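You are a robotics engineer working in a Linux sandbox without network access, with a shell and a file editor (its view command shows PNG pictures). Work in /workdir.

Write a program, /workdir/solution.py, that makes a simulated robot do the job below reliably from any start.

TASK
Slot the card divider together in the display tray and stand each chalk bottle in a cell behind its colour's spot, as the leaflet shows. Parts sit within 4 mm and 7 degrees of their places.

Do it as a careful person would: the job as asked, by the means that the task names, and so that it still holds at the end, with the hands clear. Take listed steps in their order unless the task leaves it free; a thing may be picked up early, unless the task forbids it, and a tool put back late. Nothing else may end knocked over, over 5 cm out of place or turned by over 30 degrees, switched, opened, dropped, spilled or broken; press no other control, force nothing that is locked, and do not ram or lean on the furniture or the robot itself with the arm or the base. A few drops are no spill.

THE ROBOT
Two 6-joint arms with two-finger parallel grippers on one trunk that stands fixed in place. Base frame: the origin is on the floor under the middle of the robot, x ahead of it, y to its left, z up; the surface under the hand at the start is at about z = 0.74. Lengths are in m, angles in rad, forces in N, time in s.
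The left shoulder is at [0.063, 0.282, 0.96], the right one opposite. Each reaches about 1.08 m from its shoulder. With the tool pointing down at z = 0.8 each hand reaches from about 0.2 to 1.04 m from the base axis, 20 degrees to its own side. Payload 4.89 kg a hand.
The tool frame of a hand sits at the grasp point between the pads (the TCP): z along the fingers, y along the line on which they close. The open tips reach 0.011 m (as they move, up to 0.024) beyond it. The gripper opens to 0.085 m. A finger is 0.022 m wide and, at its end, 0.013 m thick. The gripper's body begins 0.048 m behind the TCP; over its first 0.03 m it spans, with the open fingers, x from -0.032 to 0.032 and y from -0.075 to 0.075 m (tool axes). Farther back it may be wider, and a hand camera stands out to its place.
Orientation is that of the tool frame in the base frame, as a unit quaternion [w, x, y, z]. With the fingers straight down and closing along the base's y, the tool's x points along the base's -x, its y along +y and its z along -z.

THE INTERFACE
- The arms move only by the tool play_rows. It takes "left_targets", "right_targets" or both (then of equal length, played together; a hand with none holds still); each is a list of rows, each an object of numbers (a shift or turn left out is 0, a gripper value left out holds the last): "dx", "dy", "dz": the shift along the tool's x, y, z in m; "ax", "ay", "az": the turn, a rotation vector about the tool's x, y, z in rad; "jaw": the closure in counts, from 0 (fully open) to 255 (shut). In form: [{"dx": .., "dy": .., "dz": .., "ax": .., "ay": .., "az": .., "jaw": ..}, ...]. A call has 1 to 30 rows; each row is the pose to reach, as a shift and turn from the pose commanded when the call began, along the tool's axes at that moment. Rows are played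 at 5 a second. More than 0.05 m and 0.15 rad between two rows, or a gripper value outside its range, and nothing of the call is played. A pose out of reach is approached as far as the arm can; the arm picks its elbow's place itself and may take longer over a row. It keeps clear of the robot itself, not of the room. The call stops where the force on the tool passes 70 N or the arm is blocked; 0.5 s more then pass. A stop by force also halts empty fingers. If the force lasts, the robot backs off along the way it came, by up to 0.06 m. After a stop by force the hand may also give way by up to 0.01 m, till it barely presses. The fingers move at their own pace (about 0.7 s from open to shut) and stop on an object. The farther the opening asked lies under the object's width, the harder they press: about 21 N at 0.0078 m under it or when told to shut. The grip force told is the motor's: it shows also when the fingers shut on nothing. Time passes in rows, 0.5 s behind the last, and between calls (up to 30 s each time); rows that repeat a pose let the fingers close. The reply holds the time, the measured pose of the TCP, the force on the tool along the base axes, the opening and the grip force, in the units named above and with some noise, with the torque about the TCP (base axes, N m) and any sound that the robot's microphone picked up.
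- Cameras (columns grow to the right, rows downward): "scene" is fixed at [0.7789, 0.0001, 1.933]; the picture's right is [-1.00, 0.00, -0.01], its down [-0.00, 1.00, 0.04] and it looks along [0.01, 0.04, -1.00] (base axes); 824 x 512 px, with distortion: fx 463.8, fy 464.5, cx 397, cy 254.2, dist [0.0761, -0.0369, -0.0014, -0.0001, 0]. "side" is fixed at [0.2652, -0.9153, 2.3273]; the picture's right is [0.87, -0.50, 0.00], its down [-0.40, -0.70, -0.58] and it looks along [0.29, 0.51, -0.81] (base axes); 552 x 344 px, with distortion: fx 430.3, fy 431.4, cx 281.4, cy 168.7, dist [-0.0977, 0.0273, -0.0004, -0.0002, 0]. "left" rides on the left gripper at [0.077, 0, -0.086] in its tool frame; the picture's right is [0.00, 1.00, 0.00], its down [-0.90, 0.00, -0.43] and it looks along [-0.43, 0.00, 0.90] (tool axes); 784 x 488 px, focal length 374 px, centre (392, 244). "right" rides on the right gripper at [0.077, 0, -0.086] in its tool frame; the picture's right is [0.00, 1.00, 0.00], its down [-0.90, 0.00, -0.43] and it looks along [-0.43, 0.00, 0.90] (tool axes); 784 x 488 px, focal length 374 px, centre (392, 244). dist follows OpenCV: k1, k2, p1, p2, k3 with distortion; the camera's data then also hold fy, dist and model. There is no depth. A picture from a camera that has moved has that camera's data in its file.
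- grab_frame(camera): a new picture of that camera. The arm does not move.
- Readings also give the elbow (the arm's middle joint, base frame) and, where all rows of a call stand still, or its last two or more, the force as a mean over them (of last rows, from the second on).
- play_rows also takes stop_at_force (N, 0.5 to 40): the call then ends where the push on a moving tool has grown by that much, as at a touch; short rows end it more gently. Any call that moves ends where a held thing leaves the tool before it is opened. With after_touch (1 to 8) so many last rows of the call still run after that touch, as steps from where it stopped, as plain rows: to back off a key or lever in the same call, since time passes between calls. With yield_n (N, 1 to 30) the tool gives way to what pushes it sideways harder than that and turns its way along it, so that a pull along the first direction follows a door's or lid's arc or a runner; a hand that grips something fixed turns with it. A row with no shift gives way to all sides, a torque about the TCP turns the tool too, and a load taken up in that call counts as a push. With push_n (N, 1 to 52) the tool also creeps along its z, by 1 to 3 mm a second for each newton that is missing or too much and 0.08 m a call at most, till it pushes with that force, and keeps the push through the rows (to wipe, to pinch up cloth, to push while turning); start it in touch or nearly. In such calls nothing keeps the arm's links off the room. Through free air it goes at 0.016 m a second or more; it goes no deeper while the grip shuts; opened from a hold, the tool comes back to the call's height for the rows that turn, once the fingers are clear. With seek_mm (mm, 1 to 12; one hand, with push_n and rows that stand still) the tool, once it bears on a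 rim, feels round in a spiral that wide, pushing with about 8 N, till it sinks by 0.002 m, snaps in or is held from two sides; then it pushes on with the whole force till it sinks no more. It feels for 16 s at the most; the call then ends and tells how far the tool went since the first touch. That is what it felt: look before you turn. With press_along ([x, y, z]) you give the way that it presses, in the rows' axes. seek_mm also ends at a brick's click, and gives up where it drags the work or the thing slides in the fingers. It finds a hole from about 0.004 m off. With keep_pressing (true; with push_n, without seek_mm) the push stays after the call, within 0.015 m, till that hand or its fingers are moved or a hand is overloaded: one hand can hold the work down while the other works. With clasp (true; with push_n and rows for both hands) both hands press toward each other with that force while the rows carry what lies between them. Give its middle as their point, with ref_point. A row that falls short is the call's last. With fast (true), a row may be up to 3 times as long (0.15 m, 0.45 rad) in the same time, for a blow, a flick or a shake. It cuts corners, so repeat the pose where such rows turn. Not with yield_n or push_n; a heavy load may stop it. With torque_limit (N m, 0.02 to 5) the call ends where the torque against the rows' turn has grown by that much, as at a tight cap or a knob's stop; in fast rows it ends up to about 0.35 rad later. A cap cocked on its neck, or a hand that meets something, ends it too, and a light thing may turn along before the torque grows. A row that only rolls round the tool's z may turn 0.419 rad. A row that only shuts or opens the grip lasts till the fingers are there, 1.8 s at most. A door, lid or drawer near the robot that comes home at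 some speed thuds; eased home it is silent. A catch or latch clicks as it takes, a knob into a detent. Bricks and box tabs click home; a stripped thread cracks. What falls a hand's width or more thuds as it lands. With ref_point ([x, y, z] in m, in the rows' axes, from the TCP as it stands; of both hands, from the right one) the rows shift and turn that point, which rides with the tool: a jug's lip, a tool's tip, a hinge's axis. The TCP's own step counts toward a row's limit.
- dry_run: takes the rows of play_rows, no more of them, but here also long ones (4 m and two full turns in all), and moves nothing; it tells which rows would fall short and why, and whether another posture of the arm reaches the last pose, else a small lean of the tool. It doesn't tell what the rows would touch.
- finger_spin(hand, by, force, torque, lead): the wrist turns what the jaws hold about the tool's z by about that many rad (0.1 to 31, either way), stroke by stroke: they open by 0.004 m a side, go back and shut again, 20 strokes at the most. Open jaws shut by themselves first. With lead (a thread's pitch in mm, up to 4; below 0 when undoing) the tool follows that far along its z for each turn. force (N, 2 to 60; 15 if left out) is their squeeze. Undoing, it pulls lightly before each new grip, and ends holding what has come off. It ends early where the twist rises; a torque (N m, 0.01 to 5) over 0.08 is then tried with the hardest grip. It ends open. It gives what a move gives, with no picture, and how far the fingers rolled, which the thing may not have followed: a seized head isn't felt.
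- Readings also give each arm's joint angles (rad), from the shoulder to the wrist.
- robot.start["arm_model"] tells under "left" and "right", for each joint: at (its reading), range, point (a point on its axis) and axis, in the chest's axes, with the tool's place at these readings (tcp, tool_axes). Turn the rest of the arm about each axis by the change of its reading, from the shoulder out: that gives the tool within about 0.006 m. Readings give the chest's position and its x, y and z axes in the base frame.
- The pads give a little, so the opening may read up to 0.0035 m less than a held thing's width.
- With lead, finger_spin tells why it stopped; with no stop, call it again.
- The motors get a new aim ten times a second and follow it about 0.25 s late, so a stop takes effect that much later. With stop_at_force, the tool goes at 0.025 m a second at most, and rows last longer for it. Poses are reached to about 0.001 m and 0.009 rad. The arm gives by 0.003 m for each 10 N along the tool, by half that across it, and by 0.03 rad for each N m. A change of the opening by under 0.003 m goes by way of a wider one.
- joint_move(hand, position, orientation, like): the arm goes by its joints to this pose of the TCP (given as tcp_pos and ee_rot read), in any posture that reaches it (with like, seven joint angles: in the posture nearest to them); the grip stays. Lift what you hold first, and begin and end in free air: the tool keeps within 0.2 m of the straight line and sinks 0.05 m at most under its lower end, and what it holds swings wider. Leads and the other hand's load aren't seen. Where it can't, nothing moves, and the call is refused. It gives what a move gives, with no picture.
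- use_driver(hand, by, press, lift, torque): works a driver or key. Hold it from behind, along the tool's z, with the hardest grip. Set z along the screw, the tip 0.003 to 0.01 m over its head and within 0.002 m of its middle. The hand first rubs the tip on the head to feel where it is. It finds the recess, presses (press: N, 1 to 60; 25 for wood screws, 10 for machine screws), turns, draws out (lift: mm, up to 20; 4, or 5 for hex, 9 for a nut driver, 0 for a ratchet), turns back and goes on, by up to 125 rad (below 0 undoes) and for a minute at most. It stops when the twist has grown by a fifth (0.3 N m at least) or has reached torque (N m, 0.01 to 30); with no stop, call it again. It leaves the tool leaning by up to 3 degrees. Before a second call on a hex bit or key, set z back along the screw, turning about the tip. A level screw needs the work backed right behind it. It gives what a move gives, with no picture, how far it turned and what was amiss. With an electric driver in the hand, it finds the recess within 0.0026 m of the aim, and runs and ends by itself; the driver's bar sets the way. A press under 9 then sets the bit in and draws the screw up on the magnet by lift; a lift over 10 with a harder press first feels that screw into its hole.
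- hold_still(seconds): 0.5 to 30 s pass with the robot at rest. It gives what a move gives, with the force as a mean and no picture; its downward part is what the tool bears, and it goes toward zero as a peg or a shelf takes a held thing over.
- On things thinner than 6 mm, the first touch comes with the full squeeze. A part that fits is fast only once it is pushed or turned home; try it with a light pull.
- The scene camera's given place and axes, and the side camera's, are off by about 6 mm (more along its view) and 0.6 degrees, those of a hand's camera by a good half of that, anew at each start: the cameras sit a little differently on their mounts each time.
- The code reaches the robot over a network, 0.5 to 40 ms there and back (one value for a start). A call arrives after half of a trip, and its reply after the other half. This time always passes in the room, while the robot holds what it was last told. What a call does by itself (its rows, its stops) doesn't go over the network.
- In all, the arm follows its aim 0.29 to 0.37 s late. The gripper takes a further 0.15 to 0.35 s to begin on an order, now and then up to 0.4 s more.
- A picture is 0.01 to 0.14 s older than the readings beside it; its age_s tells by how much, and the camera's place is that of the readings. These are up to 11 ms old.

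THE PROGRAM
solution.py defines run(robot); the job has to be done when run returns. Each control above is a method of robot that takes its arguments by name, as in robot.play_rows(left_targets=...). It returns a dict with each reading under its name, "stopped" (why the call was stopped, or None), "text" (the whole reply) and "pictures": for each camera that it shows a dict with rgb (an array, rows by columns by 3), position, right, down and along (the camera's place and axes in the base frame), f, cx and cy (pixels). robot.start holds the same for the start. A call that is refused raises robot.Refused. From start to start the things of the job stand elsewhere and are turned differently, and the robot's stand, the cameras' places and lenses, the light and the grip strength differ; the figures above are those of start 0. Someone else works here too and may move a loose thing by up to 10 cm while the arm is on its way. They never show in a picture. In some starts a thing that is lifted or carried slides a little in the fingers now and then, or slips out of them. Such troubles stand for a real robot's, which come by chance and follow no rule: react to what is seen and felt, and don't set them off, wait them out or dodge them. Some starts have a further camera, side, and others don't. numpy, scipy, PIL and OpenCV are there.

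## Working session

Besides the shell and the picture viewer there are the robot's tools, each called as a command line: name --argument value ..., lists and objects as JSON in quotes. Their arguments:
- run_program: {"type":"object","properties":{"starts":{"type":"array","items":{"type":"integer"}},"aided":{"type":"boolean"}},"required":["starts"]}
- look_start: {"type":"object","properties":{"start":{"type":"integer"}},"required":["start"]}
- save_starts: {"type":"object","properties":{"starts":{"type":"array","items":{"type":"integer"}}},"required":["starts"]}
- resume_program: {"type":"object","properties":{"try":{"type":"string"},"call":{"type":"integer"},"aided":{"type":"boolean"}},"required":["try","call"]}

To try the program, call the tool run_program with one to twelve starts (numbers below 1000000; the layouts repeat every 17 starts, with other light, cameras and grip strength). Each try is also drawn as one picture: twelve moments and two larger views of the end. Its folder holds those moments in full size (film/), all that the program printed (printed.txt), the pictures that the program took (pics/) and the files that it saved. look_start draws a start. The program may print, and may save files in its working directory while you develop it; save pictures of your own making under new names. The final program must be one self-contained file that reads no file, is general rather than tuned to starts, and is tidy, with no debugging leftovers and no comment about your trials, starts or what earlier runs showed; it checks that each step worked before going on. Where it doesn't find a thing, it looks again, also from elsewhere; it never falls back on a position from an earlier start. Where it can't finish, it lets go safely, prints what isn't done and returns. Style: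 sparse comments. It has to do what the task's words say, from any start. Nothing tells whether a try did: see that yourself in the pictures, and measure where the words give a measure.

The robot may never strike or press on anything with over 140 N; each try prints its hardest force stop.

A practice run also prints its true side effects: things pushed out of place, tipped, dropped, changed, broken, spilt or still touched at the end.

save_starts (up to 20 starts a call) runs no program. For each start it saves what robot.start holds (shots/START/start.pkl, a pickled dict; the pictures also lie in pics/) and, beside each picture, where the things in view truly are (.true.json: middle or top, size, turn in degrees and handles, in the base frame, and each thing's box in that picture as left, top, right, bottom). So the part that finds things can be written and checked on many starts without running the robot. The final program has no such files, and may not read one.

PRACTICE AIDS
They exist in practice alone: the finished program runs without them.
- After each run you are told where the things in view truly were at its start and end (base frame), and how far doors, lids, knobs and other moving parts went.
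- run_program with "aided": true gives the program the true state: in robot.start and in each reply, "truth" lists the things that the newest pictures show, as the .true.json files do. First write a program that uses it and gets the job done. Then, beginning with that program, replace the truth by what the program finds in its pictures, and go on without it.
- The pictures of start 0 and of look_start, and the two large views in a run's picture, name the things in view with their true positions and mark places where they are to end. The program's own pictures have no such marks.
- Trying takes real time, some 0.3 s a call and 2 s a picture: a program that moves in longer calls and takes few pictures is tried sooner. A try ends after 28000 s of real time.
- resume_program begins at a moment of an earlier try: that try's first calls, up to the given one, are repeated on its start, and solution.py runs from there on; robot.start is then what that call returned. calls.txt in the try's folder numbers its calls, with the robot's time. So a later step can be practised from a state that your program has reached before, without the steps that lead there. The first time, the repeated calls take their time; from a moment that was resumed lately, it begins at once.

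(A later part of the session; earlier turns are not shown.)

```bash
cd /workdir && cat src/f_strays.py src/g_hand.py
```

```text
class Lines:
    """The straight edges in and around a view's card, and how far each pixel is from one of each direction."""

    DIRECTIONS = 16

    def __init__(self, view):
        self.view, self.card = view, view.mask("brown")
        detector = cv2.createLineSegmentDetector(scale=1.0, quant=3.0)
        found = [detector.detect(np.clip(image, 0, 255).astype(np.uint8))[0]
                 for image in (6 * (view.channel("shade") - 145), 3 * (view.channel("brown") + 10))]
        ends = np.concatenate([np.zeros((0, 1, 4))] + [part for part in found if part is not None]).reshape(-1, 2, 2)
        along = np.diff(ends, axis=1)
        beside = (cv2.dilate(self.card.astype(np.uint8), np.ones((9, 9), np.uint8)) > 0) & view.free
        wanted = self.at(beside, ends[:, :1] + np.linspace(0, 1, 9)[:, None] * along).mean(axis=1) > 0.5
        wanted &= np.linalg.norm(along[:, 0], axis=1) > 9
        self.ends, self.distance = ends[wanted], np.empty((self.DIRECTIONS, *view.shape), np.float32)
        for k in range(self.DIRECTIONS):
            image = np.ones(view.shape, np.uint8)
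            alike = (self.direction(along[wanted, 0]) - k + 1) % self.DIRECTIONS < 2
            cv2.polylines(image, list(np.rint(self.ends[alike] * 16).astype(np.int32)), False, 0, shift=4)
            self.distance[k] = np.minimum(cv2.distanceTransform(image, cv2.DIST_L2, 3), 1000)

    def direction(self, along):
        return np.arctan2(along[..., 1], along[..., 0]) / np.pi * self.DIRECTIONS

    def at(self, image, pixels, *layer):
        u, v = np.moveaxis(np.clip(np.rint(pixels).astype(int), 0, np.array(self.view.shape[::-1]) - 1), -1, 0)
        return image[(*layer, v, u)]

    def support(self, points, tangents, leeway):
        """From 0 to 1, how well an edge shows at each point; a third where the point is out of sight."""
        pixels = self.view.pixel(points)
        k = np.rint(self.direction(self.view.pixel(points + 1e-3 * tangents) - pixels)).astype(int) % self.DIRECTIONS
        return np.where(self.view.sees(points), 1 / (1 + (self.at(self.distance, pixels, k) / leeway) ** 2), 1 / 3)

    def likeness(self, length, tops, axes, spacing, leeway):
        """How much the view looks like a strip in each of these poses: 1 at best."""
        points, tangents, face = (part @ np.swapaxes(axes, -1, -2) for part in outline(length, spacing))
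        facing = np.sign(np.sum((self.view.place - tops) * axes[..., 1], axis=-1, keepdims=True))
        front = (tops + facing * axes[..., 1] * CARD / 2)[..., None, :]
        bare = self.view.sees(front + face) & ~self.at(self.card, self.view.pixel(front + face))
        return self.support(front + points, tangents, leeway).mean(axis=-1) - 0.5 * bare.mean(axis=-1)


@functools.lru_cache(None)
def outline(length, spacing):
    """In a strip's own frame: points on its outline and slots, their tangents, and points on its face."""
    x, z = length / 2, -STRIP_HEIGHT
    sides = [(-x, 0, x, 0), (-x, z, x, z), (-x, 0, -x, z), (x, 0, x, z)]
    for along, mouth in [(0, z)] if length == SHORT else [(-PITCH, 0), (0, 0), (PITCH, 0)]:
        sides += [(along + side, mouth, along + side, z / 2) for side in (-0.002, 0.002)]
    parts = []
    for x0, z0, x1, z1 in sides:
        size = np.hypot(x1 - x0, z1 - z0)
        parts.append(line(np.array([x0, 0, z0]), np.array([x1, 0, z1]), round(size / spacing), 0.006 / size))
    face = [(along, 0, up) for along in np.linspace(0.01 - x, x - 0.01, 4) for up in (-0.01, z / 2, z + 0.01)]
    return [np.concatenate(part) for part in zip(*parts)] + [np.array(face)]


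def edges_in_space(pictures):
    """The ends of the straight edges that two views fix and the others bear out."""
    found = []
    for a, b in itertools.permutations(pictures, 2):
        rays = a.view.rays(a.ends[np.linalg.norm(a.ends[:, 1] - a.ends[:, 0], axis=1) > 20])
        planes = unit(np.cross(*np.moveaxis(b.view.rays(b.ends), 1, 0)))
        slopes = np.einsum("iek,jk->ije", rays, planes)
        depths = (planes @ (b.view.place - a.view.place))[:, None] / np.where(np.abs(slopes) > 0.1, slopes, 1e-9)
        ends = (a.view.place + depths[..., None] * rays[:, None]).reshape(-1, 2, 3)
        found.append(ends[np.all(np.abs(ends[..., 2] - TABLE - 0.07) < 0.075, axis=1)])
    ends = np.concatenate(found)
    along = np.diff(ends, axis=1)
    points = ends[:, :1] + np.linspace(0.1, 0.9, 7)[:, None] * along
    support = np.mean([picture.support(points, unit(along), 2).mean(axis=1) for picture in pictures], axis=0)
    order = np.argsort(-support * np.linalg.norm(along[:, 0], axis=1) ** 0.3)
    kept = np.zeros((0, 2, 3))
    for edge in ends[order][support[order] > 0.45]:
        apart = np.linalg.norm(np.cross(edge - kept[:, :1], unit(np.diff(kept, axis=1))), axis=2).max(axis=1)
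        if len(kept) < 80 and np.all(apart > 0.004):
            kept = np.concatenate([kept, edge[None]])
    return kept


def fit_loose_strip(strip, pictures, leeways=(4, 1.5), free=(1, 1, 1, 1, 1, 1)):
    """Its likeness and the strip, shifted and turned as far as free allows to where the pictures show it."""
    for leeway in leeways:
        def score(x):
            moved = strip.moved(x[:3], x[3:])
            return np.mean([p.likeness(strip.length, moved.top, moved.axes, 0.004, leeway) for p in pictures])

        value, x = climb(score, np.zeros(6), leeway * np.array([0.001, 0.001, 0.001, 1.2, 0.6, 0.6]) * free, 2)
        strip = strip.moved(x[:3], x[3:])
    return value, strip


def fit_either_way(strip, pictures):
    flipped = strip.moved((0, 0, -STRIP_HEIGHT), (180, 0, 0))
    return max((fit_loose_strip(start, pictures) for start in (strip, flipped)), key=first)


def guess_loose_strips(length, pictures, others):
    """Poses in which a strip other than the known ones may lie, the likeliest first."""
    guesses = []
    for ends in edges_in_space(pictures):
        along, spare = unit(ends[1] - ends[0]), abs(length - np.linalg.norm(ends[1] - ends[0])) / 2
        spun = frame(along, UP + 0.01) @ rot(np.radians(np.arange(0, 360, 5))[:, None] * [1, 0, 0])
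        slides = ends.mean(axis=0) + np.linspace(-spare, spare, 1 + int(spare / 0.004))[:, None] * along
        tops = np.concatenate([(slides[:, None] + rise * spun[:, :, 2]).reshape(-1, 3) for rise in (0, STRIP_HEIGHT)])
        axes = np.tile(spun, (2 * len(slides), 1, 1))
        lowest = tops[:, 2] - np.abs(axes[:, 2, 0]) * length / 2 - np.maximum(axes[:, 2, 2], 0) * STRIP_HEIGHT
        tops, axes = tops[lowest > TABLE - 0.006], axes[lowest > TABLE - 0.006]
        values = np.mean([picture.likeness(length, tops, axes, 0.014, 4) for picture in pictures], axis=0)
        guesses += [(values[k], Strip(length, tops[k], axes[k])) for k in np.argsort(-values)[:12]]
    tried = []
    for _, guess in sorted(guesses, key=first, reverse=True):
        if len(tried) < 6 and not any(guess.within(other, 0.012) for other in others + tried):
            tried.append(guess)
    found = []
    for value, strip in sorted((fit_either_way(guess, pictures) for guess in tried), key=first, reverse=True):
        if value > 0.45 and not any(strip.within(other) for other in others + found):
            found.append(strip)
    return found


def loose_grips(length):
    """Ways to hold a strip, in its own frame: a cost, the TCP, the tool's axes, and the openings before and after."""
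    half = np.array([length, 0, STRIP_HEIGHT]) / 2
    for along, spin in itertools.product(np.linspace(-1, 1, 5), (0, 180)):
        for up, angle, inset in itertools.product((1, 0, -1), range(0, 360, 30), (0.01, 0.002)):
            axes = rot([0, np.radians(angle), 0]) @ tool(spin)
            point = np.array([along, 0, up]) * (half - inset)
            if np.any(np.abs(point - (inset + 0.015) * axes[:, 2]) > half + 0.002):
                cost = 15 * (inset < 0.01) + 100 * abs(point[0])
                yield cost, tcp_for(point - half * UP, axes), axes, (0.026, CARD)
        for side, lean in itertools.product((90, -90), (0, 12, -12)):
            axes = rot([np.radians(side), 0, 0]) @ tool(spin, lean)
            point = np.array([along * (half[0] - 0.02), 0, -half[2]])
            short = tip_reach(STRIP_HEIGHT) + 0.003 + 0.011 * abs(axes[1, 0])
            yield 15 + abs(lean) + 200 * abs(point[0]), point - short * axes[:, 2], axes, (0.08, STRIP_HEIGHT)


def corner_grips(length):
    """The TCP and the tool's axes, in a strip's frame, that hold a top corner and leave the middle free."""
    for lean, side in itertools.product((45, 60, 35), (1, -1)):
        axes = tool(90 + 90 * side, lean)
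        yield tcp_for(np.array([side * (length / 2 - 0.011), 0, -0.015]), axes), axes




class Trouble(Exception):
    """Something that stops the job."""


class Lost(Exception):
    """The held thing has left the fingers."""


class Hand:
    """One arm. Rows count from the commanded pose, which a Kalman filter tracks as the aim."""

    SCATTER = np.diag([0.0006] * 3 + [0.0025] * 3) ** 2

    def __init__(self, robot, side, readings):
        self.robot, self.side, self.readings = robot, side, readings
        self.sign = 1 if side == "left" else -1
        self.shoulder = np.array([0.06, 0.42 * self.sign, 0.96])
        self.mount, self.skews = None, []
        self.holding, self.source = False, None
        self.reset_aim()

    @property
    def tcp(self):
        return np.array(self.readings[self.side + "_tcp_pos"], float)

    @property
    def axes(self):
        return Rotation.from_quat(np.roll(self.readings[self.side + "_ee_rot"], -1)).as_matrix()

    @property
    def width(self):
        return self.readings[self.side + "_grip_width"]

    def bearing(self, p):
        """The heading of the arm's plane when its wrist is over p."""
        v = p - self.shoulder
        return heading(v) + self.sign * np.degrees(np.arcsin(min(1.0, 0.134 / np.hypot(v[0], v[1]))))

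    def slack(self, tcp, axes):
        """How much farther the arm could stretch in this pose; -1 where its wrist can't turn so."""
        wrist = tcp - 0.242 * axes[:, 2]
        out = flat(self.bearing(wrist))
        link = np.cross(axes[:, 2], np.cross(UP, out))
        if np.linalg.norm(link) < 0.5 or -axes[:, 0] @ unit(link) < np.cos(np.radians(168)):
            return -1.0
        v = wrist - 0.1 * unit(link) - self.shoulder
        return 0.816 - np.hypot(v @ out, v[2])

    def reaches(self, tcp, axes, spare):
        swing = wrap(tool_angles(axes)[0] - self.bearing(tcp))
        return axes[2, 2] < -0.3 and abs(swing) < 155 and self.slack(tcp, axes) > spare

    def strain(self, point, axes, width, things, lift):
        """A cost for gripping the point so: for being near the end of the reach and for crowding things."""
        tcp = tcp_for(point, axes)
        slack = min(self.slack(tcp, axes), self.slack(tcp + lift * UP, axes) + 0.005)
        return 8000 * max(0.0, 0.015 - slack) + 3000 * max(0.0, 0.008 - hand_room(tcp, axes, (width,), things))

    def best_turn(self, point, lean, width, things, lift, swings=range(-90, 91, 15)):
        """The least strain at this lean, and the tool's axes for it."""
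        options = [(swing, tool(self.bearing(point) + swing, lean)) for swing in swings]
        return min(((0.1 * abs(swing) + self.strain(point, axes, width, things, lift), axes) for swing, axes in options),
                   key=first)

    def drawn_in(self, tcp, axes):
        for _ in range(40):
            if -1 < self.slack(tcp, axes) < 0.006:
                tcp = tcp - 0.004 * flat(self.bearing(tcp))
        return tcp

    def reset_aim(self):
        self.aim, self.aim_axes, self.doubt = self.tcp, self.axes, self.SCATTER.copy()

    def _shift_aim(self, tcp, axes):
        shift, angle = tcp - self.aim, np.linalg.norm(rotvec(axes @ self.aim_axes.T))
        carry = np.eye(6)
        carry[:3, 3:] = np.cross(np.eye(3), shift).T
        way = np.linalg.norm(shift) + 0.2 * angle
        self.doubt = carry @ self.doubt @ carry.T + np.diag([0.001 * way] * 3 + [0.002 * way] * 3) ** 2
        self.aim, self.aim_axes = tcp, axes

    def _correct_aim(self):
        gain = self.doubt @ np.linalg.inv(self.doubt + self.SCATTER)
        change = gain @ np.concatenate([self.tcp - self.aim, rotvec(self.axes @ self.aim_axes.T)])
        self.aim, self.aim_axes = self.aim + change[:3], rot(change[3:]) @ self.aim_axes
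        self.doubt = self.doubt - gain @ self.doubt

    def _in_steps(self, poses):
        """The poses, with more between them where a step is too long for a row."""
        steps = [(self.aim, self.aim_axes)]
        for tcp, axes in poses:
            start, before = steps[-1]
            spin = rotvec(axes @ before.T)
            count = 1 + int(max(np.linalg.norm(tcp - start) / 0.045, np.linalg.norm(spin) / 0.145))
            steps += [(start + s * (tcp - start), rot(s * spin) @ before) for s in np.arange(1, count + 1) / count]
        return steps[1:]

    def _play(self, poses, jaw=None, touch=None, push=None):
        """Plays up to 30 poses; tells whether they were played out without a touch."""
        rows = []
        for tcp, axes in poses:
            values = np.concatenate([(tcp - self.aim) @ self.aim_axes, rotvec(self.aim_axes.T @ axes)])
            rows.append(dict(zip(("dx", "dy", "dz", "ax", "ay", "az"), values.tolist())))
            if jaw is not None:
                rows[-1]["jaw"] = float(np.clip(255 * (1 - jaw / 0.0855), 0, 255))
        options = {name: value for name, value in (("stop_at_force", touch), ("push_n", push)) if value}
        reply = self.robot.play_rows(**{self.side + "_targets": rows}, **options)
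        self.readings.update(reply)
        stopped = reply["stopped"] or ""
        touched = "as much as was asked" in stopped
        if touched:
            way = unit(poses[-1][0] - self.aim)
            self._shift_aim(self.aim + way * ((self.tcp - self.aim) @ way), self.aim_axes)
            self.doubt[:3, :3] += np.outer(way, way) * 0.001 ** 2
        elif stopped or push or ("out of reach" in reply["text"] and np.linalg.norm(self.tcp - poses[-1][0]) > 0.003):
            self.reset_aim()
        else:
            self._shift_aim(*poses[-1])
        if self.holding and ("left the tool" in stopped or self.width < 0.001):
            self.holding = False
            raise Lost
        if stopped and not touched and "left the tool" not in stopped:
            raise Trouble(f"the {self.side} arm was stopped: {stopped}")
        return not stopped

    def go(self, tcp, axes=None, jaw=None, step=0.03, rest=2, touch=None):
        """Moves along a line; with touch (N), tells whether it got there without meeting anything."""
        start, axes = self.aim, self.aim_axes if axes is None else axes
        ends = [tool_angles(self.aim_axes), tool_angles(axes)]
        for angles, p in zip(ends, (start, tcp)):
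            angles[0] = self.bearing(p) + wrap(angles[0] - self.bearing(p))
        length = max(np.linalg.norm(tcp - start) / step, np.abs(ends[1] - ends[0]).sum() / 7.5, 0.5)
        if touch is None:
            shares = np.linspace(0, 1, int(np.ceil(1.5 * length)) + 1)[1:-1]
            shares = shares ** 2 * (3 - 2 * shares)
        else:
            shares = np.linspace(0, 1, int(np.ceil(length)) + 1)[1:-1]
        poses = [(start + s * (tcp - start), tool(*(ends[0] + s * (ends[1] - ends[0])))) for s in shares]
        poses = [(self.drawn_in(*pose), pose[1]) for pose in poses] + [(tcp, axes)] * (1 + rest)
        while poses:
            poses = self._in_steps(poses)
            if not self._play(poses[:30], jaw, touch):
                return False
            poses = poses[30:]
        if rest and length > 1 and np.linalg.norm(self.readings[self.side + "_force"]) < 3:
            self._correct_aim()
        return True

    def travel(self, tcp, axes, jaw=None, level=0.92):
        """Goes up to the level, across and down."""
        if self.aim[2] < level - 0.005:
            self.go(self.drawn_in(at_height(self.aim, level), self.aim_axes), rest=0)
        if tcp[2] < level - 0.005:
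            self.go(self.drawn_in(at_height(tcp, level), axes), axes, jaw, rest=0)
        self.go(tcp, axes, jaw)

    def rise(self, by, step=0.02):
        self.go(self.drawn_in(self.aim + by * UP, self.aim_axes), step=step, rest=0)

    def back_off(self, by):
        self.go(self.aim - by * self.aim_axes[:, 2], step=0.015, rest=0)

    def drag(self, shift, push):
        """Moves sideways while pressing on what is under the fingertips."""
        self._play([(self.aim + s * shift, self.aim_axes) for s in np.linspace(-0.15, 1, 30).clip(0)], push=push)

    def park(self):
        self.travel(np.array([0.62, 0.45 * self.sign, 1.04]), tool(), level=0.98)

    def settle(self, tcp, direction):
        """Trims the pose along a direction; small turns find a finer step than the joints' own."""
        axes = self.aim_axes
        for tilt in (0, 1, -1, 2, -2, 0):
            miss = (tcp - self.tcp) @ direction
            if abs(miss) < 0.0004:
                break
            self.go(self.aim + 0.7 * miss * direction, rot(0.002 * tilt * direction) @ axes, rest=1)

    def set_jaw(self, width):
        self.holding = False
        self._play([(self.aim, self.aim_axes)] * 2, width)

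    def grip(self, least, most):
        """Shuts the fingers and tells whether they hold something of such a width."""
        self.set_jaw(0.0)
        self.holding, self.source = least < self.width < most, (self.aim, self.aim_axes)
        return self.holding

    def release(self):
        self.set_jaw(min(self.width + 0.011, 0.085))

    def put_back(self):
        """Sets the held thing down where it was taken, or under that place."""
        tcp, axes = self.source
        self.travel(self.drawn_in(tcp + 0.08 * UP, axes), axes, level=CARRY)
        self.go(at_height(tcp, tcp[2] - 0.01 if tcp[2] < 0.9 else TABLE), step=0.004, touch=4)
        self.release()
        self.rise(0.07)

    def look(self):
        # The camera's given axes are finer than the tool's reading, but are skewed against it.
        picture = self.robot.grab_frame(camera=self.side)["pictures"][self.side]
        axes = camera_axes(picture).T @ LENS_AXES
        self.skews.append(rotvec(self.axes @ axes.T))
        return View(picture, self.tcp, rot(np.mean(self.skews, axis=0)) @ axes, self.width, self.mount)

    def look_at(self, target, distance, yaw=0.0, lean=0.0):
        """A view with the target clear of the fingers; the tool leans outwards where the arm is too short."""
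        for extra in range(0, 49, 6):
            axes = rot(np.cross(flat(self.bearing(target)), UP) * np.radians(extra)) @ tool(yaw, lean)
            tcp = target - axes @ (LENS + distance * np.array([-0.25, 0.0, 0.968]))
            if self.slack(tcp, axes) > 0.015:
                break
        self.travel(self.drawn_in(at_height(tcp, max(tcp[2], 0.885)), axes), axes, 0.085)
        return self.look()
```

```bash
cd /workdir && head -c 29000 src/h_job.py
```

```text
class Job:
    def __init__(self, robot):
        readings = dict(robot.start)
        self.left, self.right = Hand(robot, "left", readings), Hand(robot, "right", readings)
        self.tray = self.spots = self.block = None
        self.grooves, self.strays, self.slotted, self.divider = [0, 1, 2, 3], [], [], {}
        self.bottles, self.cells, self.vacated = [], {}, []

    def do(self):
        self.left.park()
        self.measure_tray()
        self.set_long_strip()
        for slot in (1, 0, -1):
            self.set_short_strip(slot)
        self.true_up_divider()
        self.left.park()
        for row in (0, 1):
            self.fill_row(row)
        self.check_cells()

    def undone(self):
        strips = [f"{4 - len(self.slotted)} of the 4 strips"] if len(self.slotted) < 4 else []
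        return strips + ([f"{8 - len(self.cells)} of the 8 bottles"] if len(self.cells) < 8 else [])

    def clear_hands(self):
        for hand in (self.left, self.right):
            try:
                if hand.holding and np.linalg.norm(hand.aim - hand.source[0]) > 0.01:
                    hand.put_back()
                elif hand.holding or hand.aim[2] < 0.88:
                    hand.release()
                hand.park()
            except (Trouble, Lost, hand.robot.Refused):
                print(f"The {hand.side} hand could not be taken clear.")

    def strips(self):
        standing = [self.block.strip(groove) for groove in self.grooves]
        return standing + [self.seat(slot) for slot in self.slotted] + self.strays

    def things(self, but=None):
        """Points on all that is known to be on the table."""
        boxes = [skin(thing.corners()) for thing in self.strips() + [self.block]]
        bottles = [bottle.skin() for bottle in self.bottles + list(self.cells.values()) if bottle is not but]
        return np.concatenate([self.tray.skin()] + boxes + bottles)

    def feel_down(self, hand, tcp, enough, nudges, force=5):
        """Lowers the tool to tcp, and tries beside it (mm) while it meets something more than enough above."""
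        for nudge in nudges:
            goal = tcp + self.tray.axes @ [*nudge, 0] / 1000
            if np.any(nudge):
                hand.go(at_height(goal, hand.aim[2] + 0.004), step=0.003, rest=1)
            if hand.go(goal, step=0.004, touch=force) or hand.tcp[2] < tcp[2] + enough:
                return True
        return False

    # The tray

    def measure_tray(self):
        for target in ((0.8, -0.1), (0.8, 0.08), (0.8, -0.28), (0.95, -0.05), (0.65, -0.05)):
            tray = find_tray(self.right.look_at(np.array([*target, RIM]), 0.34))
            if tray:
                break
        else:
            raise Trouble("the tray was not found")
        groups = []
        for hand in (self.right, self.left):
            views = []
            for extra in (0.0, 0.04):
                poses = ((0, 12, 0.22, 0.08), (0, 12, 0.22, -0.08), (70 * hand.sign, -10, 0.26, 0),
                         (-60 * hand.sign, -10, 0.26, 0), (-115 * hand.sign, -15, 0.26, 0))
                views += [hand.look_at(tray.point(0, aside), distance + extra, yaw, lean)
                          for yaw, lean, distance, aside in poses]
                fitted = calibrate(tray, [views])
                if fitted:
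                    break
            else:
                raise Trouble(f"the {hand.side} camera could not be matched to the tray")
            tray = fitted
            groups.append(views)
            hand.park()
        self.tray = calibrate(tray, groups) or tray
        self.right.mount, self.left.mount = (views[0].mount for views in groups)
        self.spots = read_spots(self.tray, sum(groups, []))
        if not self.spots:
            self.spots = read_spots(self.tray, [self.left.look_at(self.tray.point(-0.055, 0, -0.03), 0.24, 0, 35)])
        if not self.spots:
            raise Trouble("the colour spots could not be read")

    # The divider

    def seat(self, slot):
        """The place of the short strip in a slot (1, 0, -1 from the left), or of the long strip (None)."""
        top = self.tray.point(0, (slot or 0) * PITCH, STRIP_HEIGHT - TRAY_DEPTH)
        return Strip(LONG, top, turn(self.tray.yaw - 90)) if slot is None else Strip(SHORT, top, self.tray.axes)

    def search_block(self):
        for target in ((0.82, 0.3), (0.8, 0.48), (0.9, 0.15), (0.7, 0.2), (0.97, 0.4)):
            view = self.left.look_at(np.array([*target, TABLE]), 0.42)
            self.block = find_block(view, self.grooves, self.strays, self.tray)
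            if self.block:
                return
        raise Trouble("the block with the strips was not found")

    def block_unmoved(self, view, leeway):
        before, self.block = self.block, find_block(view, self.grooves, self.strays, self.tray, self.block)
        return self.block and np.abs(self.block.corners() - before.corners()).max() < leeway

    def strip_grasp(self, point, yaws, seat, leans):
        """The tool's pose for pinching an upright strip there that also suits its seat."""
        def cost(angles):
            axes, later = tool(*angles), tool(seat.yaw, angles[1])
            tcp = tcp_for(point, axes)
            slack = min(self.left.slack(tcp, axes), self.left.slack(tcp + 0.1 * UP, axes),
                        self.left.slack(tcp_for(seat.top + 0.09 * UP, later), later))
            return angles[1] + 3 * abs(angles[2]) + 20000 * max(0.0, 0.011 - slack)

        axes = tool(*min(itertools.product(yaws, leans, (0, -3, 3, -6, 6, -9, 9)), key=cost))
        return tcp_for(point, axes), axes

    def poise(self, tcp, axes):
        self.left.travel(self.left.drawn_in(tcp + 0.06 * UP, axes), axes, 0.032)

    def pinch(self, strip, tcp, seat):
        """Comes down on an upright strip and grips it; gives the tool's pose that would put it in its seat."""
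        hand = self.left
        if hand.go(tcp, step=0.006, touch=5):
            yaw, lean, _ = tool_angles(hand.axes)
            offset = (strip.top - hand.tcp) @ hand.axes * [1, 0, 1]
            later = tool(seat.yaw, lean - strip.pitch * np.cos(np.radians(yaw - strip.yaw)))
            if hand.grip(*CARD_WIDTHS):
                return seat.top - later @ offset, later
        hand.set_jaw(0.03)
        hand.rise(0.06)
        return None

    def take_strip(self, seat, leans):
        """Grips the next strip in the block."""
        hand = self.left
        for _ in range(6):
            groove = self.grooves[0]
            if not self.block:
                self.search_block()
            face = hand.look_at(self.block.strip(groove).top, 0.15 if groove else 0.19, self.block.yaw, 5)
            if not self.block_unmoved(face, 0.02):
                continue
            usual = self.block.strip(groove)
            strip = fit_strip(usual, [face], [0.006, 0.006, 0.001, 2, 1], (26, 14, 8, 4, 3))
            if not strip:
                self.block = None
                continue
            # A strip that leans in its groove is gripped over the groove, so that the fingers right it.
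            aside = (strip.top - usual.top) @ usual.axes[:, 1]
            point = strip.point(0, np.clip(aside, -0.0015, 0.0015) - aside, -STRIP_BITE)
            tcp, axes = self.strip_grasp(point, (strip.yaw, strip.yaw + 180), seat, leans)
            self.poise(tcp, axes)
            edge_on = hand.look()
            if not self.block_unmoved(edge_on, 0.006):
                continue
            strip = fit_strip(strip, [face, edge_on], [0.002, 0.002, 0.001, 1, 2], (6, 4, 3)) or strip
            pose = self.pinch(strip, tcp, seat)
            if pose:
                self.grooves.pop(0)
                return pose
            if groove:
                self.grooves.append(self.grooves.pop(0))
        raise Trouble("no strip could be taken from the block")

    def carry_strip(self, seat, leans, lower):
        """Takes a strip to its seat and lowers it there; one that slips away or jams is sought and taken anew."""
        left, place = self.left, None
        for _ in range(10):
            if place is None and not self.grooves:
                place = self.strays.pop().middle
            try:
                if place is None:
                    pose = self.take_strip(seat, leans)
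                else:
                    stray = self.search_strip(seat.length, place)
                    if seat.length == SHORT and stray.upright and np.hypot(*(stray.top - seat.top)[:2]) < 0.008:
                        return left.travel(seat.top + 0.1 * UP, self.steepest(seat.top, seat.yaw))
                    pose = self.take_stray(stray, seat, leans)
                if pose:
                    tcp, axes = pose
                    left.rise(0.1 if left.aim[2] < 0.9 else 0.01)
                    left.travel(tcp + self.tray.axes @ [0, 0.07, 0.1], axes, level=0.915)
                    left.go(tcp + 0.1 * UP)
                    if lower(tcp):
                        return None
                    left.put_back()
                elif stray in self.strays:
                    place = None
                    continue
            except Lost:
                left.rise(0.04)
                if not self.right.holding:
                    self.right.park()
            place = left.tcp
        raise Trouble("a strip could not be brought to its place")

    def set_long_strip(self):
        left, right, seat = self.left, self.right, self.seat(None)
        nudges = [(0, y) for y in (0, 2, -2, 4, -4, 6, -6)]
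        self.carry_strip(seat, (20, 25, 30), lambda tcp: self.feel_down(left, tcp - 0.004 * UP, 0.028, nudges, 4))
        left.source = left.aim, left.aim_axes
        # It can't stand alone, so the right hand holds it until a short strip crosses it.
        axes = tool(self.tray.yaw + 90)
        tcp = tcp_for(seat.point(0.085, 0, -0.01), axes)
        right.travel(tcp + 0.07 * UP, axes, 0.022)
        if not right.go(tcp, step=0.006, touch=5):
            raise Trouble("the long strip is not where it was set down")
        right.settle(tcp, self.tray.axes[:, 0])
        right.set_jaw(0.007)
        left.set_jaw(0.016)
        if not right.grip(*CARD_WIDTHS):
            raise Trouble("the right hand missed the long strip")
        left.rise(0.06)
        self.slotted.append(None)

    def see_divider(self, slots, views):
        """The strips of these slots as they stand; None for one that doesn't show."""
        def clear_of_hand(points):
            return np.linalg.norm(points - self.right.tcp, axis=1) > 0.04

        for slot in slots:
            self.divider[slot] = fit_strip(self.divider.get(slot) or self.seat(slot), views,
                                           [0.002, 0.003, 0.0005 * len(views) ** 2, 3, 0.5], (16, 8, 4, 3), clear_of_hand)
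        return [self.divider[slot] for slot in slots]

    def set_short_strip(self, slot):
        left, right, seat = self.left, self.right, self.seat(slot)
        for yaw, aside in ((0, 0.03), (-25, 0.05), (20, 0.06)):
            long, = self.see_divider([None], [left.look_at(seat.point(0, aside), 0.17, yaw, 5)])
            if long:
                break
        else:
            raise Trouble("the long strip doesn't stand in the tray")
        shift = np.clip((long.point(-slot * PITCH) - seat.top) @ self.tray.axes, -0.002, 0.002)
        seat = seat.moved(shift * [0.5, 1, 0])

        def lower(tcp):
            nudges = [(0, 0), (1.5, 0), (-1.5, 0), (0, 1.5), (0, -1.5), (3, 0), (-3, 0), (4.5, 0), (-4.5, 0)]
            if not self.feel_down(left, tcp + 0.048 * UP, 0.002, nudges):
                return False
            if right.holding:
                right.set_jaw(0.006)
            return self.feel_down(left, at_height(left.aim, tcp[2] + 0.028), 0.003, nudges[:7], 7)

        self.carry_strip(seat, (0, 10, 15, 20, 25, 30, 35), lower)
        left.set_jaw(0.012)
        left.rise(0.03)
        if not self.press(seat.top):
            raise Trouble("a short strip would not go down in its slot")
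        self.slotted.append(slot)
        if slot == 1:
            right.set_jaw(0.018)
            right.rise(0.06)
            right.park()

    def steepest(self, point, yaw):
        """The tool's axes that lean least for working at the point."""
        options = (tool(yaw, lean) for lean in (0, 10, 20))
        return next((axes for axes in options if self.left.slack(point + 0.07 * UP, axes) > 0.012), tool(yaw, 30))

    def press(self, point):
        """Pushes the divider down there with the shut fingertips; tells whether it is flush."""
        hand = self.left
        hand.set_jaw(0.0)
        tcp = point - tip_reach(0) * hand.aim_axes[:, 2] + 0.011 * abs(hand.aim_axes[2, 0]) * UP
        hand.go(at_height(tcp, hand.aim[2]), rest=0)
        for force in (5, 10, 18):
            hand.go(tcp - 0.006 * UP, step=0.003, touch=force)
            flush = hand.tcp[2] < tcp[2] + 0.0015
            hand.rise(0.06 if flush else 0.004)
            if flush:
                return True
        return False

    def true_up_divider(self):
        """Measures the divider; pinches a strip that stands askew into line and presses one that stands high."""
        hand, slots, middle = self.left, [None, 1, 0, -1], self.seat(None).top
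        for attempt in range(4):
            views = [hand.look_at(middle, 0.22, 10 * attempt, 5), hand.look_at(middle, 0.24, -60, -5)]
            self.tray = refit_tray(self.tray, views)
            strips = self.see_divider(slots, views)
            if not all(strips):
                continue
            faults = []
            for seat, strip in zip(map(self.seat, slots), strips):
                for along in (0.024 - seat.length / 2, seat.length / 2 - 0.024):
                    _, aside, high = (strip.point(along) - seat.point(along)) @ seat.axes
                    if abs(aside) > 0.0028 or high > 0.0025 or abs(wrap(strip.yaw - seat.yaw)) > 4:
                        faults.append((seat, along, high))
            if not faults:
                return
            for seat, along, high in faults:
                point = seat.point(along, 0, -0.002)
                axes = self.steepest(point, seat.yaw)
                hand.travel(tcp_for(point, axes) + 0.06 * UP, axes, 0.02)
                if hand.go(tcp_for(point, axes), step=0.005, touch=5):
                    hand.set_jaw(0.0)
                    hand.set_jaw(0.012)
                hand.rise(0.04)
                if high > 0.0025:
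                    self.press(seat.point(along))
        raise Trouble("the divider doesn't sit true in the tray")

    # Fallen strips

    def search_strip(self, length, place):
        def pictures(target, distance):
            target = np.array([min(target[0], 0.98), max(target[1], self.right.tcp[1] + 0.17), target[2]])
            sides = (-115, 10), (-60, 20), (0, 25), (0, -15), (20 if self.right.holding else 70, 15)
            return [Lines(self.left.look_at(target, distance, yaw, lean)) for yaw, lean in sides]

        block, tray = self.block.foot, self.tray.middle
        for target in (place, (block + tray) / 2, block + 0.1 * flat(self.block.yaw), block - 0.1 * flat(self.block.yaw), tray):
            for guess in guess_loose_strips(length, pictures(at_height(target, 0.77), 0.33), self.strips())[:2]:
                likeness, strip = fit_either_way(guess, pictures(guess.middle, 0.17 + length / 2))
                if likeness > 0.55:
                    return strip
        raise Trouble("a strip that slipped away was not found")

    def take_stray(self, stray, seat, leans):
        """Grips a fallen strip as one in the block is gripped, or moves it so that this can be done, or puts it off."""
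        things = self.things()
        if stray.upright:
            point = stray.point(0, 0, -STRIP_BITE) + 0.6 * at_height(stray.point(0, 0, -STRIP_HEIGHT) - stray.top, 0)
            tcp, axes = self.strip_grasp(point, (stray.yaw, stray.yaw + 180), seat, leans)
            if hand_room(tcp, axes, (0.032, CARD), things) > 0.002 and np.linalg.norm(tcp - self.right.tcp) > 0.12:
                self.poise(tcp, axes)
                return self.pinch(stray, tcp, seat)
        plan = not self.right.holding and self.plan_lift(stray, things)
        if plan:
            return self.lift_stray(*plan[0]) and self.hand_over(*plan[1]) and self.hand_back(*plan[1][1:], seat, leans)
        if self.grooves and stray.length == SHORT:
            self.strays.append(stray)
        else:
            self.drag_stray(stray, things)
        return None

    def meeting(self):
        return self.tray.middle * [0, 1, 0] + [0.72, 0.2, 0.98]

    def plan_lift(self, stray, things):
        """How the left hand can pick the strip up, and how the right one can then take it from there."""
        options = []
        for cost, tcp, axes, widths in loose_grips(stray.length):
            # Pads that come askew swing the strip into line with them.
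            for askew in (0, 15, -15, 28, -28) if widths[1] == CARD else (0,):
                now = stray.axes @ axes @ rot([np.radians(askew), 0, 0])
                place = tcp_for(stray.point(*(tcp + PAD * axes[:, 2])), now)
                room = hand_room(place, now, widths, things) if self.left.reaches(place, now, 0.004) else 0
                if room > 0.002:
                    unease = 0.7 * abs(askew) + 40 * now[2, 2] + 30 * max(0.0, now[1, 2]) - 3000 * min(room, 0.008)
                    options.append((cost + unease, (place, now, widths), (tcp, axes, widths)))
        for _, lift, grip in sorted(options, key=first):
            handover = self.plan_handover(stray.length, *grip)
            if handover:
                return lift, handover
        return None

    def plan_handover(self, length, tcp, axes, widths):
        """The left hand's pose for offering a strip so gripped, the strip there, and the right hand's grip on it."""
        for corner, corner_axes in corner_grips(length):
            ours, theirs = axes[:, 2], corner_axes[:, 2]
            for yaw, tip in itertools.product((90, 70, 110, 50), (0, 0.3, -0.2)) if abs(ours @ theirs) < 0.72 else ():
                spin = frame(tip * flat(yaw - 90) - UP, flat(yaw)) @ frame(ours + theirs, theirs - ours).T
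                strip = Strip(length, self.meeting() - spin @ (tcp + corner) / 2, spin)
                left, right = (strip.point(*tcp), spin @ axes), (strip.point(*corner), spin @ corner_axes)
                if self.left.reaches(*left, 0.03) and self.right.reaches(*right, 0.03):
                    points = np.concatenate([skin(left[0] + part @ left[1].T, 0.012) for part in hand_boxes(*widths)])
                    if hand_room(*right, (0.03, CARD), points) > 0.006:
                        return left, strip, (corner, corner_axes)
                    break
        return None

    def lift_stray(self, tcp, axes, widths):
        hand, (opening, width) = self.left, widths
        hand.travel(tcp - 0.05 * axes[:, 2], axes, opening, 0.95)
        if not hand.go(tcp + (0.01 if width > CARD else 0) * axes[:, 2], step=0.003, touch=3):
            hand.back_off(0.002)
        if hand.grip(*(CARD_WIDTHS if width == CARD else (width - 0.006, width + 0.004))):
            hand.rise(CARRY - hand.aim[2])
            return True
        hand.set_jaw(opening)
        hand.back_off(0.05)
        return False

    def hand_over(self, offer, strip, grip):
        left, right = self.left, self.right
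        left.go(*offer)
        for _ in range(2):
            pictures = [Lines(right.look_at(self.meeting(), 0.27, yaw, lean)) for yaw, lean in ((30, 30), (70, 45), (105, 25))]
            likeness, seen = fit_loose_strip(strip, pictures, (8, 4, 1.5))
            if likeness > 0.35:
                tcp, axes = seen.point(*grip[0]), seen.axes @ grip[1]
                right.go(tcp - 0.1 * axes[:, 2], axes, 0.03, rest=0)
                right.go(tcp - 0.04 * axes[:, 2])
                if right.go(tcp, step=0.005, touch=4) and right.grip(*CARD_WIDTHS):
                    left.release()
                    left.back_off(0.09)
                    left.park()
                    return True
                right.set_jaw(0.03)
                right.back_off(0.09)
        right.park()
        left.put_back()
        return False

    def hand_back(self, strip, grip, seat, leans):
        """The right hand holds the strip upright by its corner, and the left one pinches it."""
        left, right = self.left, self.right
        upright = Strip(strip.length, self.meeting(), turn(75 - heading(grip[1][:, 2])))
        for _ in range(4):
            right.go(upright.point(*grip[0]), upright.axes @ grip[1])
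            axes = right.axes @ grip[1].T
            strip = Strip(strip.length, right.tcp - axes @ grip[0], axes)
            pictures = [Lines(left.look_at(strip.middle, 0.27, yaw, lean)) for yaw, lean in ((-30, 40), (-60, 35))]
            likeness, strip = fit_loose_strip(strip, pictures, (10, 4, 1.5), (1, 0, 1, 0, 1, 0))
            if likeness > 0.4:
                grip = (right.tcp - strip.top) @ strip.axes, strip.axes.T @ right.axes
            if likeness > 0.4 and abs(strip.pitch) < 3:
                yaw = strip.yaw + 180 * (strip.axes[1, 0] > 0)
                tcp, axes = self.strip_grasp(strip.point(0, 0, -STRIP_BITE), [yaw], seat, leans)
                self.poise(tcp, axes)
                pose = self.pinch(strip, tcp, seat)
                if pose:
                    right.release()
                    right.back_off(0.07)
                    right.park()
                    return pose
        left.park()
        right.put_back()
        right.park()
        return None

    def drag_stray(self, stray, things):
        """Draws a strip that can't be gripped towards the open table, under the shut fingertips."""
        hand, body, options = self.left, skin(stray.corners(), 0.012), []
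        solid, footprint = cKDTree(things), cKDTree(things[:, :2])
        for yaw, way in itertools.product(range(0, 360, 15), (0.04, 0.06, 0.09, 0.13)):
            shift = way * flat(yaw)
            gaps = [solid.query(body + s * shift + 0.008 * UP)[0].min() for s in np.linspace(0.2, 1, 5)]
            if min(gaps) > 0.005 and np.all(np.abs(body[:, :2] + shift[:2] - (0.81, 0.2)) < (0.24, 0.42)):
                room = min(footprint.query(body[:, :2] + shift[:2])[0].min(), 0.03)
                options.append((0.2 * way - room + 0.3 * max(0.0, stray.middle[0] + shift[0] - 0.88), shift))
        if not options or self.right.holding:
            raise Trouble("a fallen strip lies where it can't be picked up")
        shift = min(options, key=first)[1]
        _, axes = min((hand.best_turn(stray.middle + 0.012 * UP, lean, 0.0, things, 0.03) for lean in (0, 10, 20, 30)), key=first)
        tcp = stray.middle - tip_reach(0) * axes[:, 2]
        hand.travel(hand.drawn_in(tcp + 0.04 * UP, axes), axes, 0.0)
        if not hand.go(tcp - 0.012 * UP, step=0.003, touch=3):
            hand.drag(shift, 4)
        hand.rise(0.04)

    # The bottles

    def survey_bottles(self, wide=False):
        targets = [(0.72, -0.22), (0.72, -0.48), (0.93, -0.48), (0.93, -0.22)]
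        if wide:
            targets += [(0.85, 0.0), (0.62, -0.05), (0.6, -0.35), (0.75, -0.68), (1.02, -0.35)]
        views = [self.right.look_at(np.array([x, y, TABLE + 0.07]), 0.38, 0, 30 * max(0.0, x - 0.72)) for x, y in targets]
        self.bottles = [bottle for paint in COLOURS for bottle in find_bottles(views, paint, self.tray)]

    def cap_grasp(self, bottle, foot):
        """The tool's axes for taking the bottle by its cap and for standing it on foot."""
        things = self.things(bottle)
        plans = [(lean, self.right.best_turn(bottle.point(CAP_BITE), lean, 0.048, things, 0.14),
                  self.right.best_turn(foot + CAP_BITE * UP, lean, 0.038, things, 0.12))
                 for lean in (0, 10, 15, 20, 25, 30, 35, 40)]
        _, taking, setting = min(plans, key=lambda plan: plan[0] + plan[1][0] + plan[2][0])
        return taking[1], setting[1]

    def take_bottle(self, bottle, foot):
        """Grips the bottle if it is still about there; gives the tool's pose that would stand it on foot."""
        hand = self.right
        for _ in range(3):
            axes, later = self.cap_grasp(bottle, foot)
            hand.travel(hand.drawn_in(tcp_for(bottle.point(CAP_BITE), axes) + 0.06 * UP, axes), axes, 0.085, 0.93)
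            if self.tray.covers(bottle.foot):
                break
            view = hand.look()
            seen = refit_bottle(bottle, [view])
            if min(seen.shares([view]), default=0) < 0.85:
                return None
            moved, bottle.foot = np.linalg.norm(seen.foot - bottle.foot), seen.foot
            if moved < 0.01:
                break
        tcp = tcp_for(bottle.point(CAP_BITE), axes)
        hand.go(tcp + 0.045 * UP, jaw=0.04 if self.tray.covers(bottle.foot) else 0.048)
        if hand.go(tcp, step=0.006, touch=4):
            offset = (bottle.foot - hand.tcp) @ hand.axes * [1, 0, 1]
            if hand.grip(0.022, 0.031):
                return foot - later @ offset, later
        hand.set_jaw(0.044)
        return None

    def cell_floor(self, row, column):
        """The middle of a cell between the walls and the strips as they stand."""
        middle = self.tray.cell(row, column)
        for slot in (None, 2 - column, 1 - column):
            if slot in self.divider:
                strip, seat = self.divider[slot], self.seat(slot)
                along, across = (middle - seat.top) @ seat.axes[:, 0], seat.axes[:, 1]
                middle = middle + 0.4 * ((strip.point(along) - seat.point(along)) @ across) * across
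        return middle

    def inspect_cell(self, cell, views):
        """Notes the bottle that stands in the cell, if any; tells whether it stands in the middle."""
        middle = self.tray.cell(*cell)
        self.cells.pop(cell, None)
        bottle = bottle_in_cell(Bottle(self.spots[cell[1]], middle), views)
        if bottle and np.linalg.norm(bottle.foot - middle) < 0.012:
            self.cells[cell] = bottle
        return cell in self.cells and np.linalg.norm(bottle.foot - middle) < 0.0028

    def stand_in_cell(self, bottle, cell):
        """One try at it, from the table or from elsewhere in the cell; tells whether it stands in the middle."""
        hand, foot = self.right, self.cell_floor(*cell)
        try:
            pose = self.take_bottle(bottle, foot)
            if not pose:
                self.bottles = []
                return False
            tcp, axes = pose
            if bottle in self.bottles:
                hand.rise(CARRY - hand.aim[2], 0.025)
                hand.go(hand.drawn_in(at_height(tcp, CARRY), axes), axes)
                hand.go(tcp + 0.1 * UP)
            else:
                hand.go(tcp + 0.005 * UP, axes, step=0.002)
            nudges = [(0, 0)] + [r * flat(yaw)[:2] for r in (2.5, 5) for yaw in (0, 180, 90, 270)]
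            if not self.feel_down(hand, tcp - 0.005 * UP, 0.035, nudges, 4):
                hand.put_back()
                return False
            hand.release()
            hand.rise(0.04)
            hand.go(hand.drawn_in(tcp + 0.075 * UP, axes), jaw=0.06)
            if bottle in self.bottles:
                self.bottles.remove(bottle)
                self.vacated.append(bottle.foot)
            if self.inspect_cell(cell, [hand.look()]) or cell in self.cells:
                return np.linalg.norm(self.cells[cell].foot - self.tray.cell(*cell)) < 0.0028
        except Lost:
            self.vacated.append(at_height(bottle.foot, TABLE))
        self.bottles = []
        return self.inspect_cell(cell, [hand.look_at(foot + 0.1 * UP, 0.18)])

    def fill_row(self, row):
        """Standing bottles go first, which leaves more room for righting a fallen one."""
        todo, surveys = [(row, column) for column in range(4)], 0
        for _ in range(24):
            options = [(cell, self.cells[cell]) for cell in todo if cell in self.cells]
            options = options or [(cell, b) for cell in todo for b in self.bottles if b.paint == self.spots[cell[1]]]
            if options:
                cell, bottle = min(options, key=lambda o: (not o[1].standing, o[1].foot[0]))
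                surveys = 0
                if not bottle.standing:
                    self.right_bottle(bottle)
                elif self.stand_in_cell(bottle, cell):
                    todo.remove(cell)
            elif surveys < 3:
                self.survey_bottles(wide=surveys > 0)
                surveys += 1
            else:
                raise Trouble(f"no {self.spots[todo[0][1]]} bottle was found")
            if not todo:
                return
        raise Trouble("a bottle could not be brought to its cell")

    def right_bottle(self, bottle):
        """Stands a fallen bottle up on a free place, or first lays it there so that the arm can."""
        hand = self.right
        self.bottles.remove(bottle)
        vie
```

```bash
cd /workdir && tail -c +29001 src/h_job.py
```

```text
ws = [hand.look_at(bottle.point(0.055), 0.24, hand.bearing(bottle.foot) + swing) for swing in (0, -30)]
        bottle = refit_bottle(bottle, views)
        if min(bottle.shares(views), default=0) < 0.7:
            self.bottles = []
            return
        point, yaw, things = bottle.point(BODY_BITE), heading(bottle.axis), self.things()
        plans = []
        for tilt, side, roll in itertools.product((55, 50, 45, 40, 20, 0, -15), (1, -1), range(-30, 31, 10)):
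            axes = rot(np.radians(roll) * bottle.axis) @ tool(yaw + 90 - 90 * side, -side * tilt)
            cost = hand.strain(point, axes, 0.064, things, 0.1) + 0.4 * abs(roll) + (55 - tilt) / 3 + 25 * (tilt < 40)
            plans.append((cost, tilt, side, axes))
        cost, tilt, side, axes = min(plans, key=lambda plan: plan[0])
        if cost > 120:
            raise Trouble(f"a fallen {bottle.paint} bottle is out of reach")
        upright, lean = tilt >= 40, side * (90 - tilt) if tilt >= 40 else -side * tilt
        places = []
        for place in self.vacated + [at_height(point, TABLE)]:
            goal = place + (BODY_BITE if upright else BODY) * UP
            strain, later = hand.best_turn(goal, lean, 0.064, things, 0.1,
                                           range(-150, 151, 15) if upright else [-45 - 90 * side])
            crowd = min([np.linalg.norm(place - b.point(0.05)) for b in self.bottles + list(self.cells.values())] + [0.16])
            places.append((strain + 1000 * (0.16 - crowd) + 200 * np.linalg.norm(place[:2] - (0.74, -0.36)), goal, later))
        _, goal, later = min(places, key=lambda option: option[0])
        tcp = tcp_for(point, axes)
        hand.travel(hand.drawn_in(tcp + 0.08 * UP, axes), axes, 0.064, 0.96)
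        try:
            if hand.go(tcp, step=0.005, touch=4) and hand.grip(0.038, 0.05):
                hand.travel(tcp_for(goal, later) + 0.03 * UP, later, level=0.95)
                hand.go(tcp_for(goal, later) - 0.008 * UP, step=0.003, touch=3)
            hand.set_jaw(0.066)
            hand.go(hand.aim - 0.05 * hand.aim_axes[:, 2] + 0.02 * UP, step=0.015, rest=0)
        except Lost:
            pass
        self.bottles = []

    def check_cells(self):
        hand = self.right
        for column in range(4):
            target = (self.tray.cell(0, column) + self.tray.cell(1, column)) / 2 + 0.1 * UP
            view = hand.look_at(target, 0.17, 0, -10)
            for cell in ((0, column), (1, column)):
                if not self.inspect_cell(cell, [view]):
                    if not any(cell in self.cells and self.stand_in_cell(self.cells[cell], cell) for _ in range(2)):
                        raise Trouble(f"a {self.spots[column]} bottle doesn't stand in the middle of its cell")


def run(robot):
    job = Job(robot)
    try:
        job.do()
        print("The divider is built and all bottles stand in their cells.")
    except (Trouble, Lost, robot.Refused) as trouble:
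        print(f"Not finished: {trouble}. Still to place: {' and '.join(job.undone()) or 'nothing'}.")
    job.clear_hands()
```

```bash
cd /workdir && sed -i "1s/sys.path.insert(0,'dev')/sys.path.insert(0,'dev'); sys.path.insert(0,'.')/" dev/s3.py && cat dev/s1.py && cat dev/drop_strips2.py && nproc && timeout 570 python3 dev/s3.py
```

```text
import sys,re,time,ast; sys.path.insert(0,'dev')
from lib import *
def cases():
    for r in sorted(glob.glob('runs/020_start*')):
        L=open(r+'/log.txt').read().split('\n')
        b=[l for l in L if l.startswith('BLOCK')][0]; bl,tr=[ast.literal_eval(x) for x in re.findall(r'\[.*?\]',b)]
        prev=None
        for l in L:
            if l.startswith('LANDED'):
                n=int(l.split()[1]); ds=[load(glob.glob(f'{r}/{k:03d}_*')[0]) for k in range(n-4,n+1)]
                yield r,n,ds,Block(*bl),Tray(*tr),ast.literal_eval(re.findall(r'\[.*?\]',l)[0])
def tstrip(t):
    # rough: ignores pitch
    outs=[]
    for s in (1,-1):
        ax=turn(t['yaw'])@rot([np.radians(s*t['tilt']),0,0]); outs.append(Strip(t['size'][0],np.array(t['centre'])+0.035*ax[:,2],ax))
    return outs
if __name__=='__main__':
    seen={}
    ims=[];labs=[]
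    for k,(r,n,ds,block,tray,grooves) in enumerate(cases()):
        T=true(ds[-1],'strip')
        old=seen.setdefault(r,[block.strip(g).middle for g in range(4)])
        length=LONG if grooves==[1,2,3] or len(grooves)==3 else SHORT
        cand=[t for t in T if abs(t['size'][0]-length)<0.01 and not any(np.linalg.norm(np.array(t['centre'])-block.strip(g).middle)<0.006 for g in grooves)]
        if len(sys.argv)>1 and str(k) not in sys.argv[1:]: continue
        V=[vw(d) for d in ds]; t0=time.time()
        fits=find_loose_strip(length,V,[block.strip(g) for g in grooves])
        v,s=fits[0]
        if s is None: print(k,r,n,'none'); continue
        t=min(cand,key=lambda t:np.linalg.norm(np.array(t['centre'])-s.middle))
        wrong=[f[0] for f in fits if f[1] and min(np.linalg.norm(np.array(q['centre'])-f[1].middle) for q in cand)>0.006]
        flip=[f[0] for f in fits if f[1] and f[1].near(s,0.008) and f[1].axes[:,2]@s.axes[:,2]<0]
        print(k,r[9:],n,'L' if length==LONG else 's','v %.2f'%v,'flip %.2f'%max(flip,default=0),'wrong %.2f'%max(wrong,default=0),'err',np.round((s.middle-t['centre'])*1000,1),'yaw %.0f/%.0f'%(s.yaw,t['yaw']),'tilt %.0f/%d'%(np.degrees(np.arccos(s.axes[2,2])),t['tilt']),'pitch %.0f'%s.pitch,'%.1fs'%(time.time()-t0))
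        if len(sys.argv)>1:
            for view in V:
                im=np.clip(view.rgb,0,255).astype(np.uint8).copy()
                cv2.polylines(im,list(np.rint(Lines(view).ends*16).astype(np.int32)),False,(0,0,255),shift=4)
                for p in view.pixel(s.top+outline(length,0.004)[0]@s.axes.T): cv2.circle(im,(int(round(p[0])),int(round(p[1]))),1,(0,255,0),-1)
                c=np.clip(view.pixel(np.array(t['centre'])).astype(int),(160,130),(624,358)); ims.append(im[c[1]-130:c[1]+130,c[0]-160:c[0]+160]); labs.append(k)
    if ims: sheet(ims,'v/a.png',5,1,labs)


# ---- practice: data on dropped strips ----
def _truth(self, name):
    return [t for t in self.left.robot.state["r"]["truth"] if name in t["name"]]
def _drop(self, slot, rng):
    seat, hand = self.seat(slot), self.left
    try:
        tcp, axes = self.take_strip(seat, (20, 25, 30) if slot is None else (0, 10, 15, 20, 25, 30, 35))
        if rng.random() < 0.65:
            hand.go(hand.aim + rng.choice([-1, 1]) * rng.uniform(0.002, 0.008) * hand.aim_axes[:, 1] - rng.uniform(0, 0.04) * UP, rot(rng.normal(0, 0.03, 3)) @ hand.aim_axes)
        else:
            s = rng.uniform(0.15, 1.0)
            a, b = tool_angles(hand.aim_axes), tool_angles(axes)
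            hand.go(hand.aim + s * (tcp + 0.1 * UP - hand.aim), tool(*(a + s * wrap(b - a))))
        hand.set_jaw(0.012)
    except Lost:
        pass
    at = hand.tcp
    self.grooves.pop(0)
    hand.rise(0.05)
    self.look_around(at)
def _do(self):
    rng = np.random.default_rng(int(1e4 * sum(np.abs(self.left.robot.start["left_force"]) * [1, 7, 31])))
    self.left.park()
    self.measure_tray()
    self.search_block()
    Job.block_unmoved = lambda *a: True
    print("BLOCK", self.block.values.tolist(), "TRAY", self.tray.values.tolist())
    if rng.random() < 0.6:
        _drop(self, None, rng)
    else:
        self.set_long_strip()
        right = self.right
        for k in range(3):
            tcp, axes = right.source
            right.set_jaw(0.018); right.rise(0.06)
            right.robot.hold_still(seconds=5)
            t = _truth(self, "long")[0]
            print("The long strip alone", t["centre"], t["yaw"], t["tilt"])
            if k == 2 or t["tilt"] > 3: break
            right.go(tcp, step=0.006, touch=5); right.set_jaw(0.007); right.grip(0.001, 0.006)
        right.park()
    for slot in (1, 0, -1):
        block = self.block
        try:
            _drop(self, slot, rng)
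        except Trouble as e:
            print("skip", e); self.grooves.pop(0); self.block = block
def look_around(self, at):
    target = np.array([min(at[0], 0.92), at[1], 0.77])
    for yaw, lean in ((0, -15), (0, 25), (70, 15), (-60, 20), (-115, 10)):
        self.left.look_at(target, 0.33, yaw, lean)
    print("LANDED", self.left.robot.state["n"], self.grooves, [(t["name"][:5], t["centre"], t["yaw"], t["tilt"]) for t in _truth(self, "strip")])
Job.do, Job.look_around = _do, look_around
2
```

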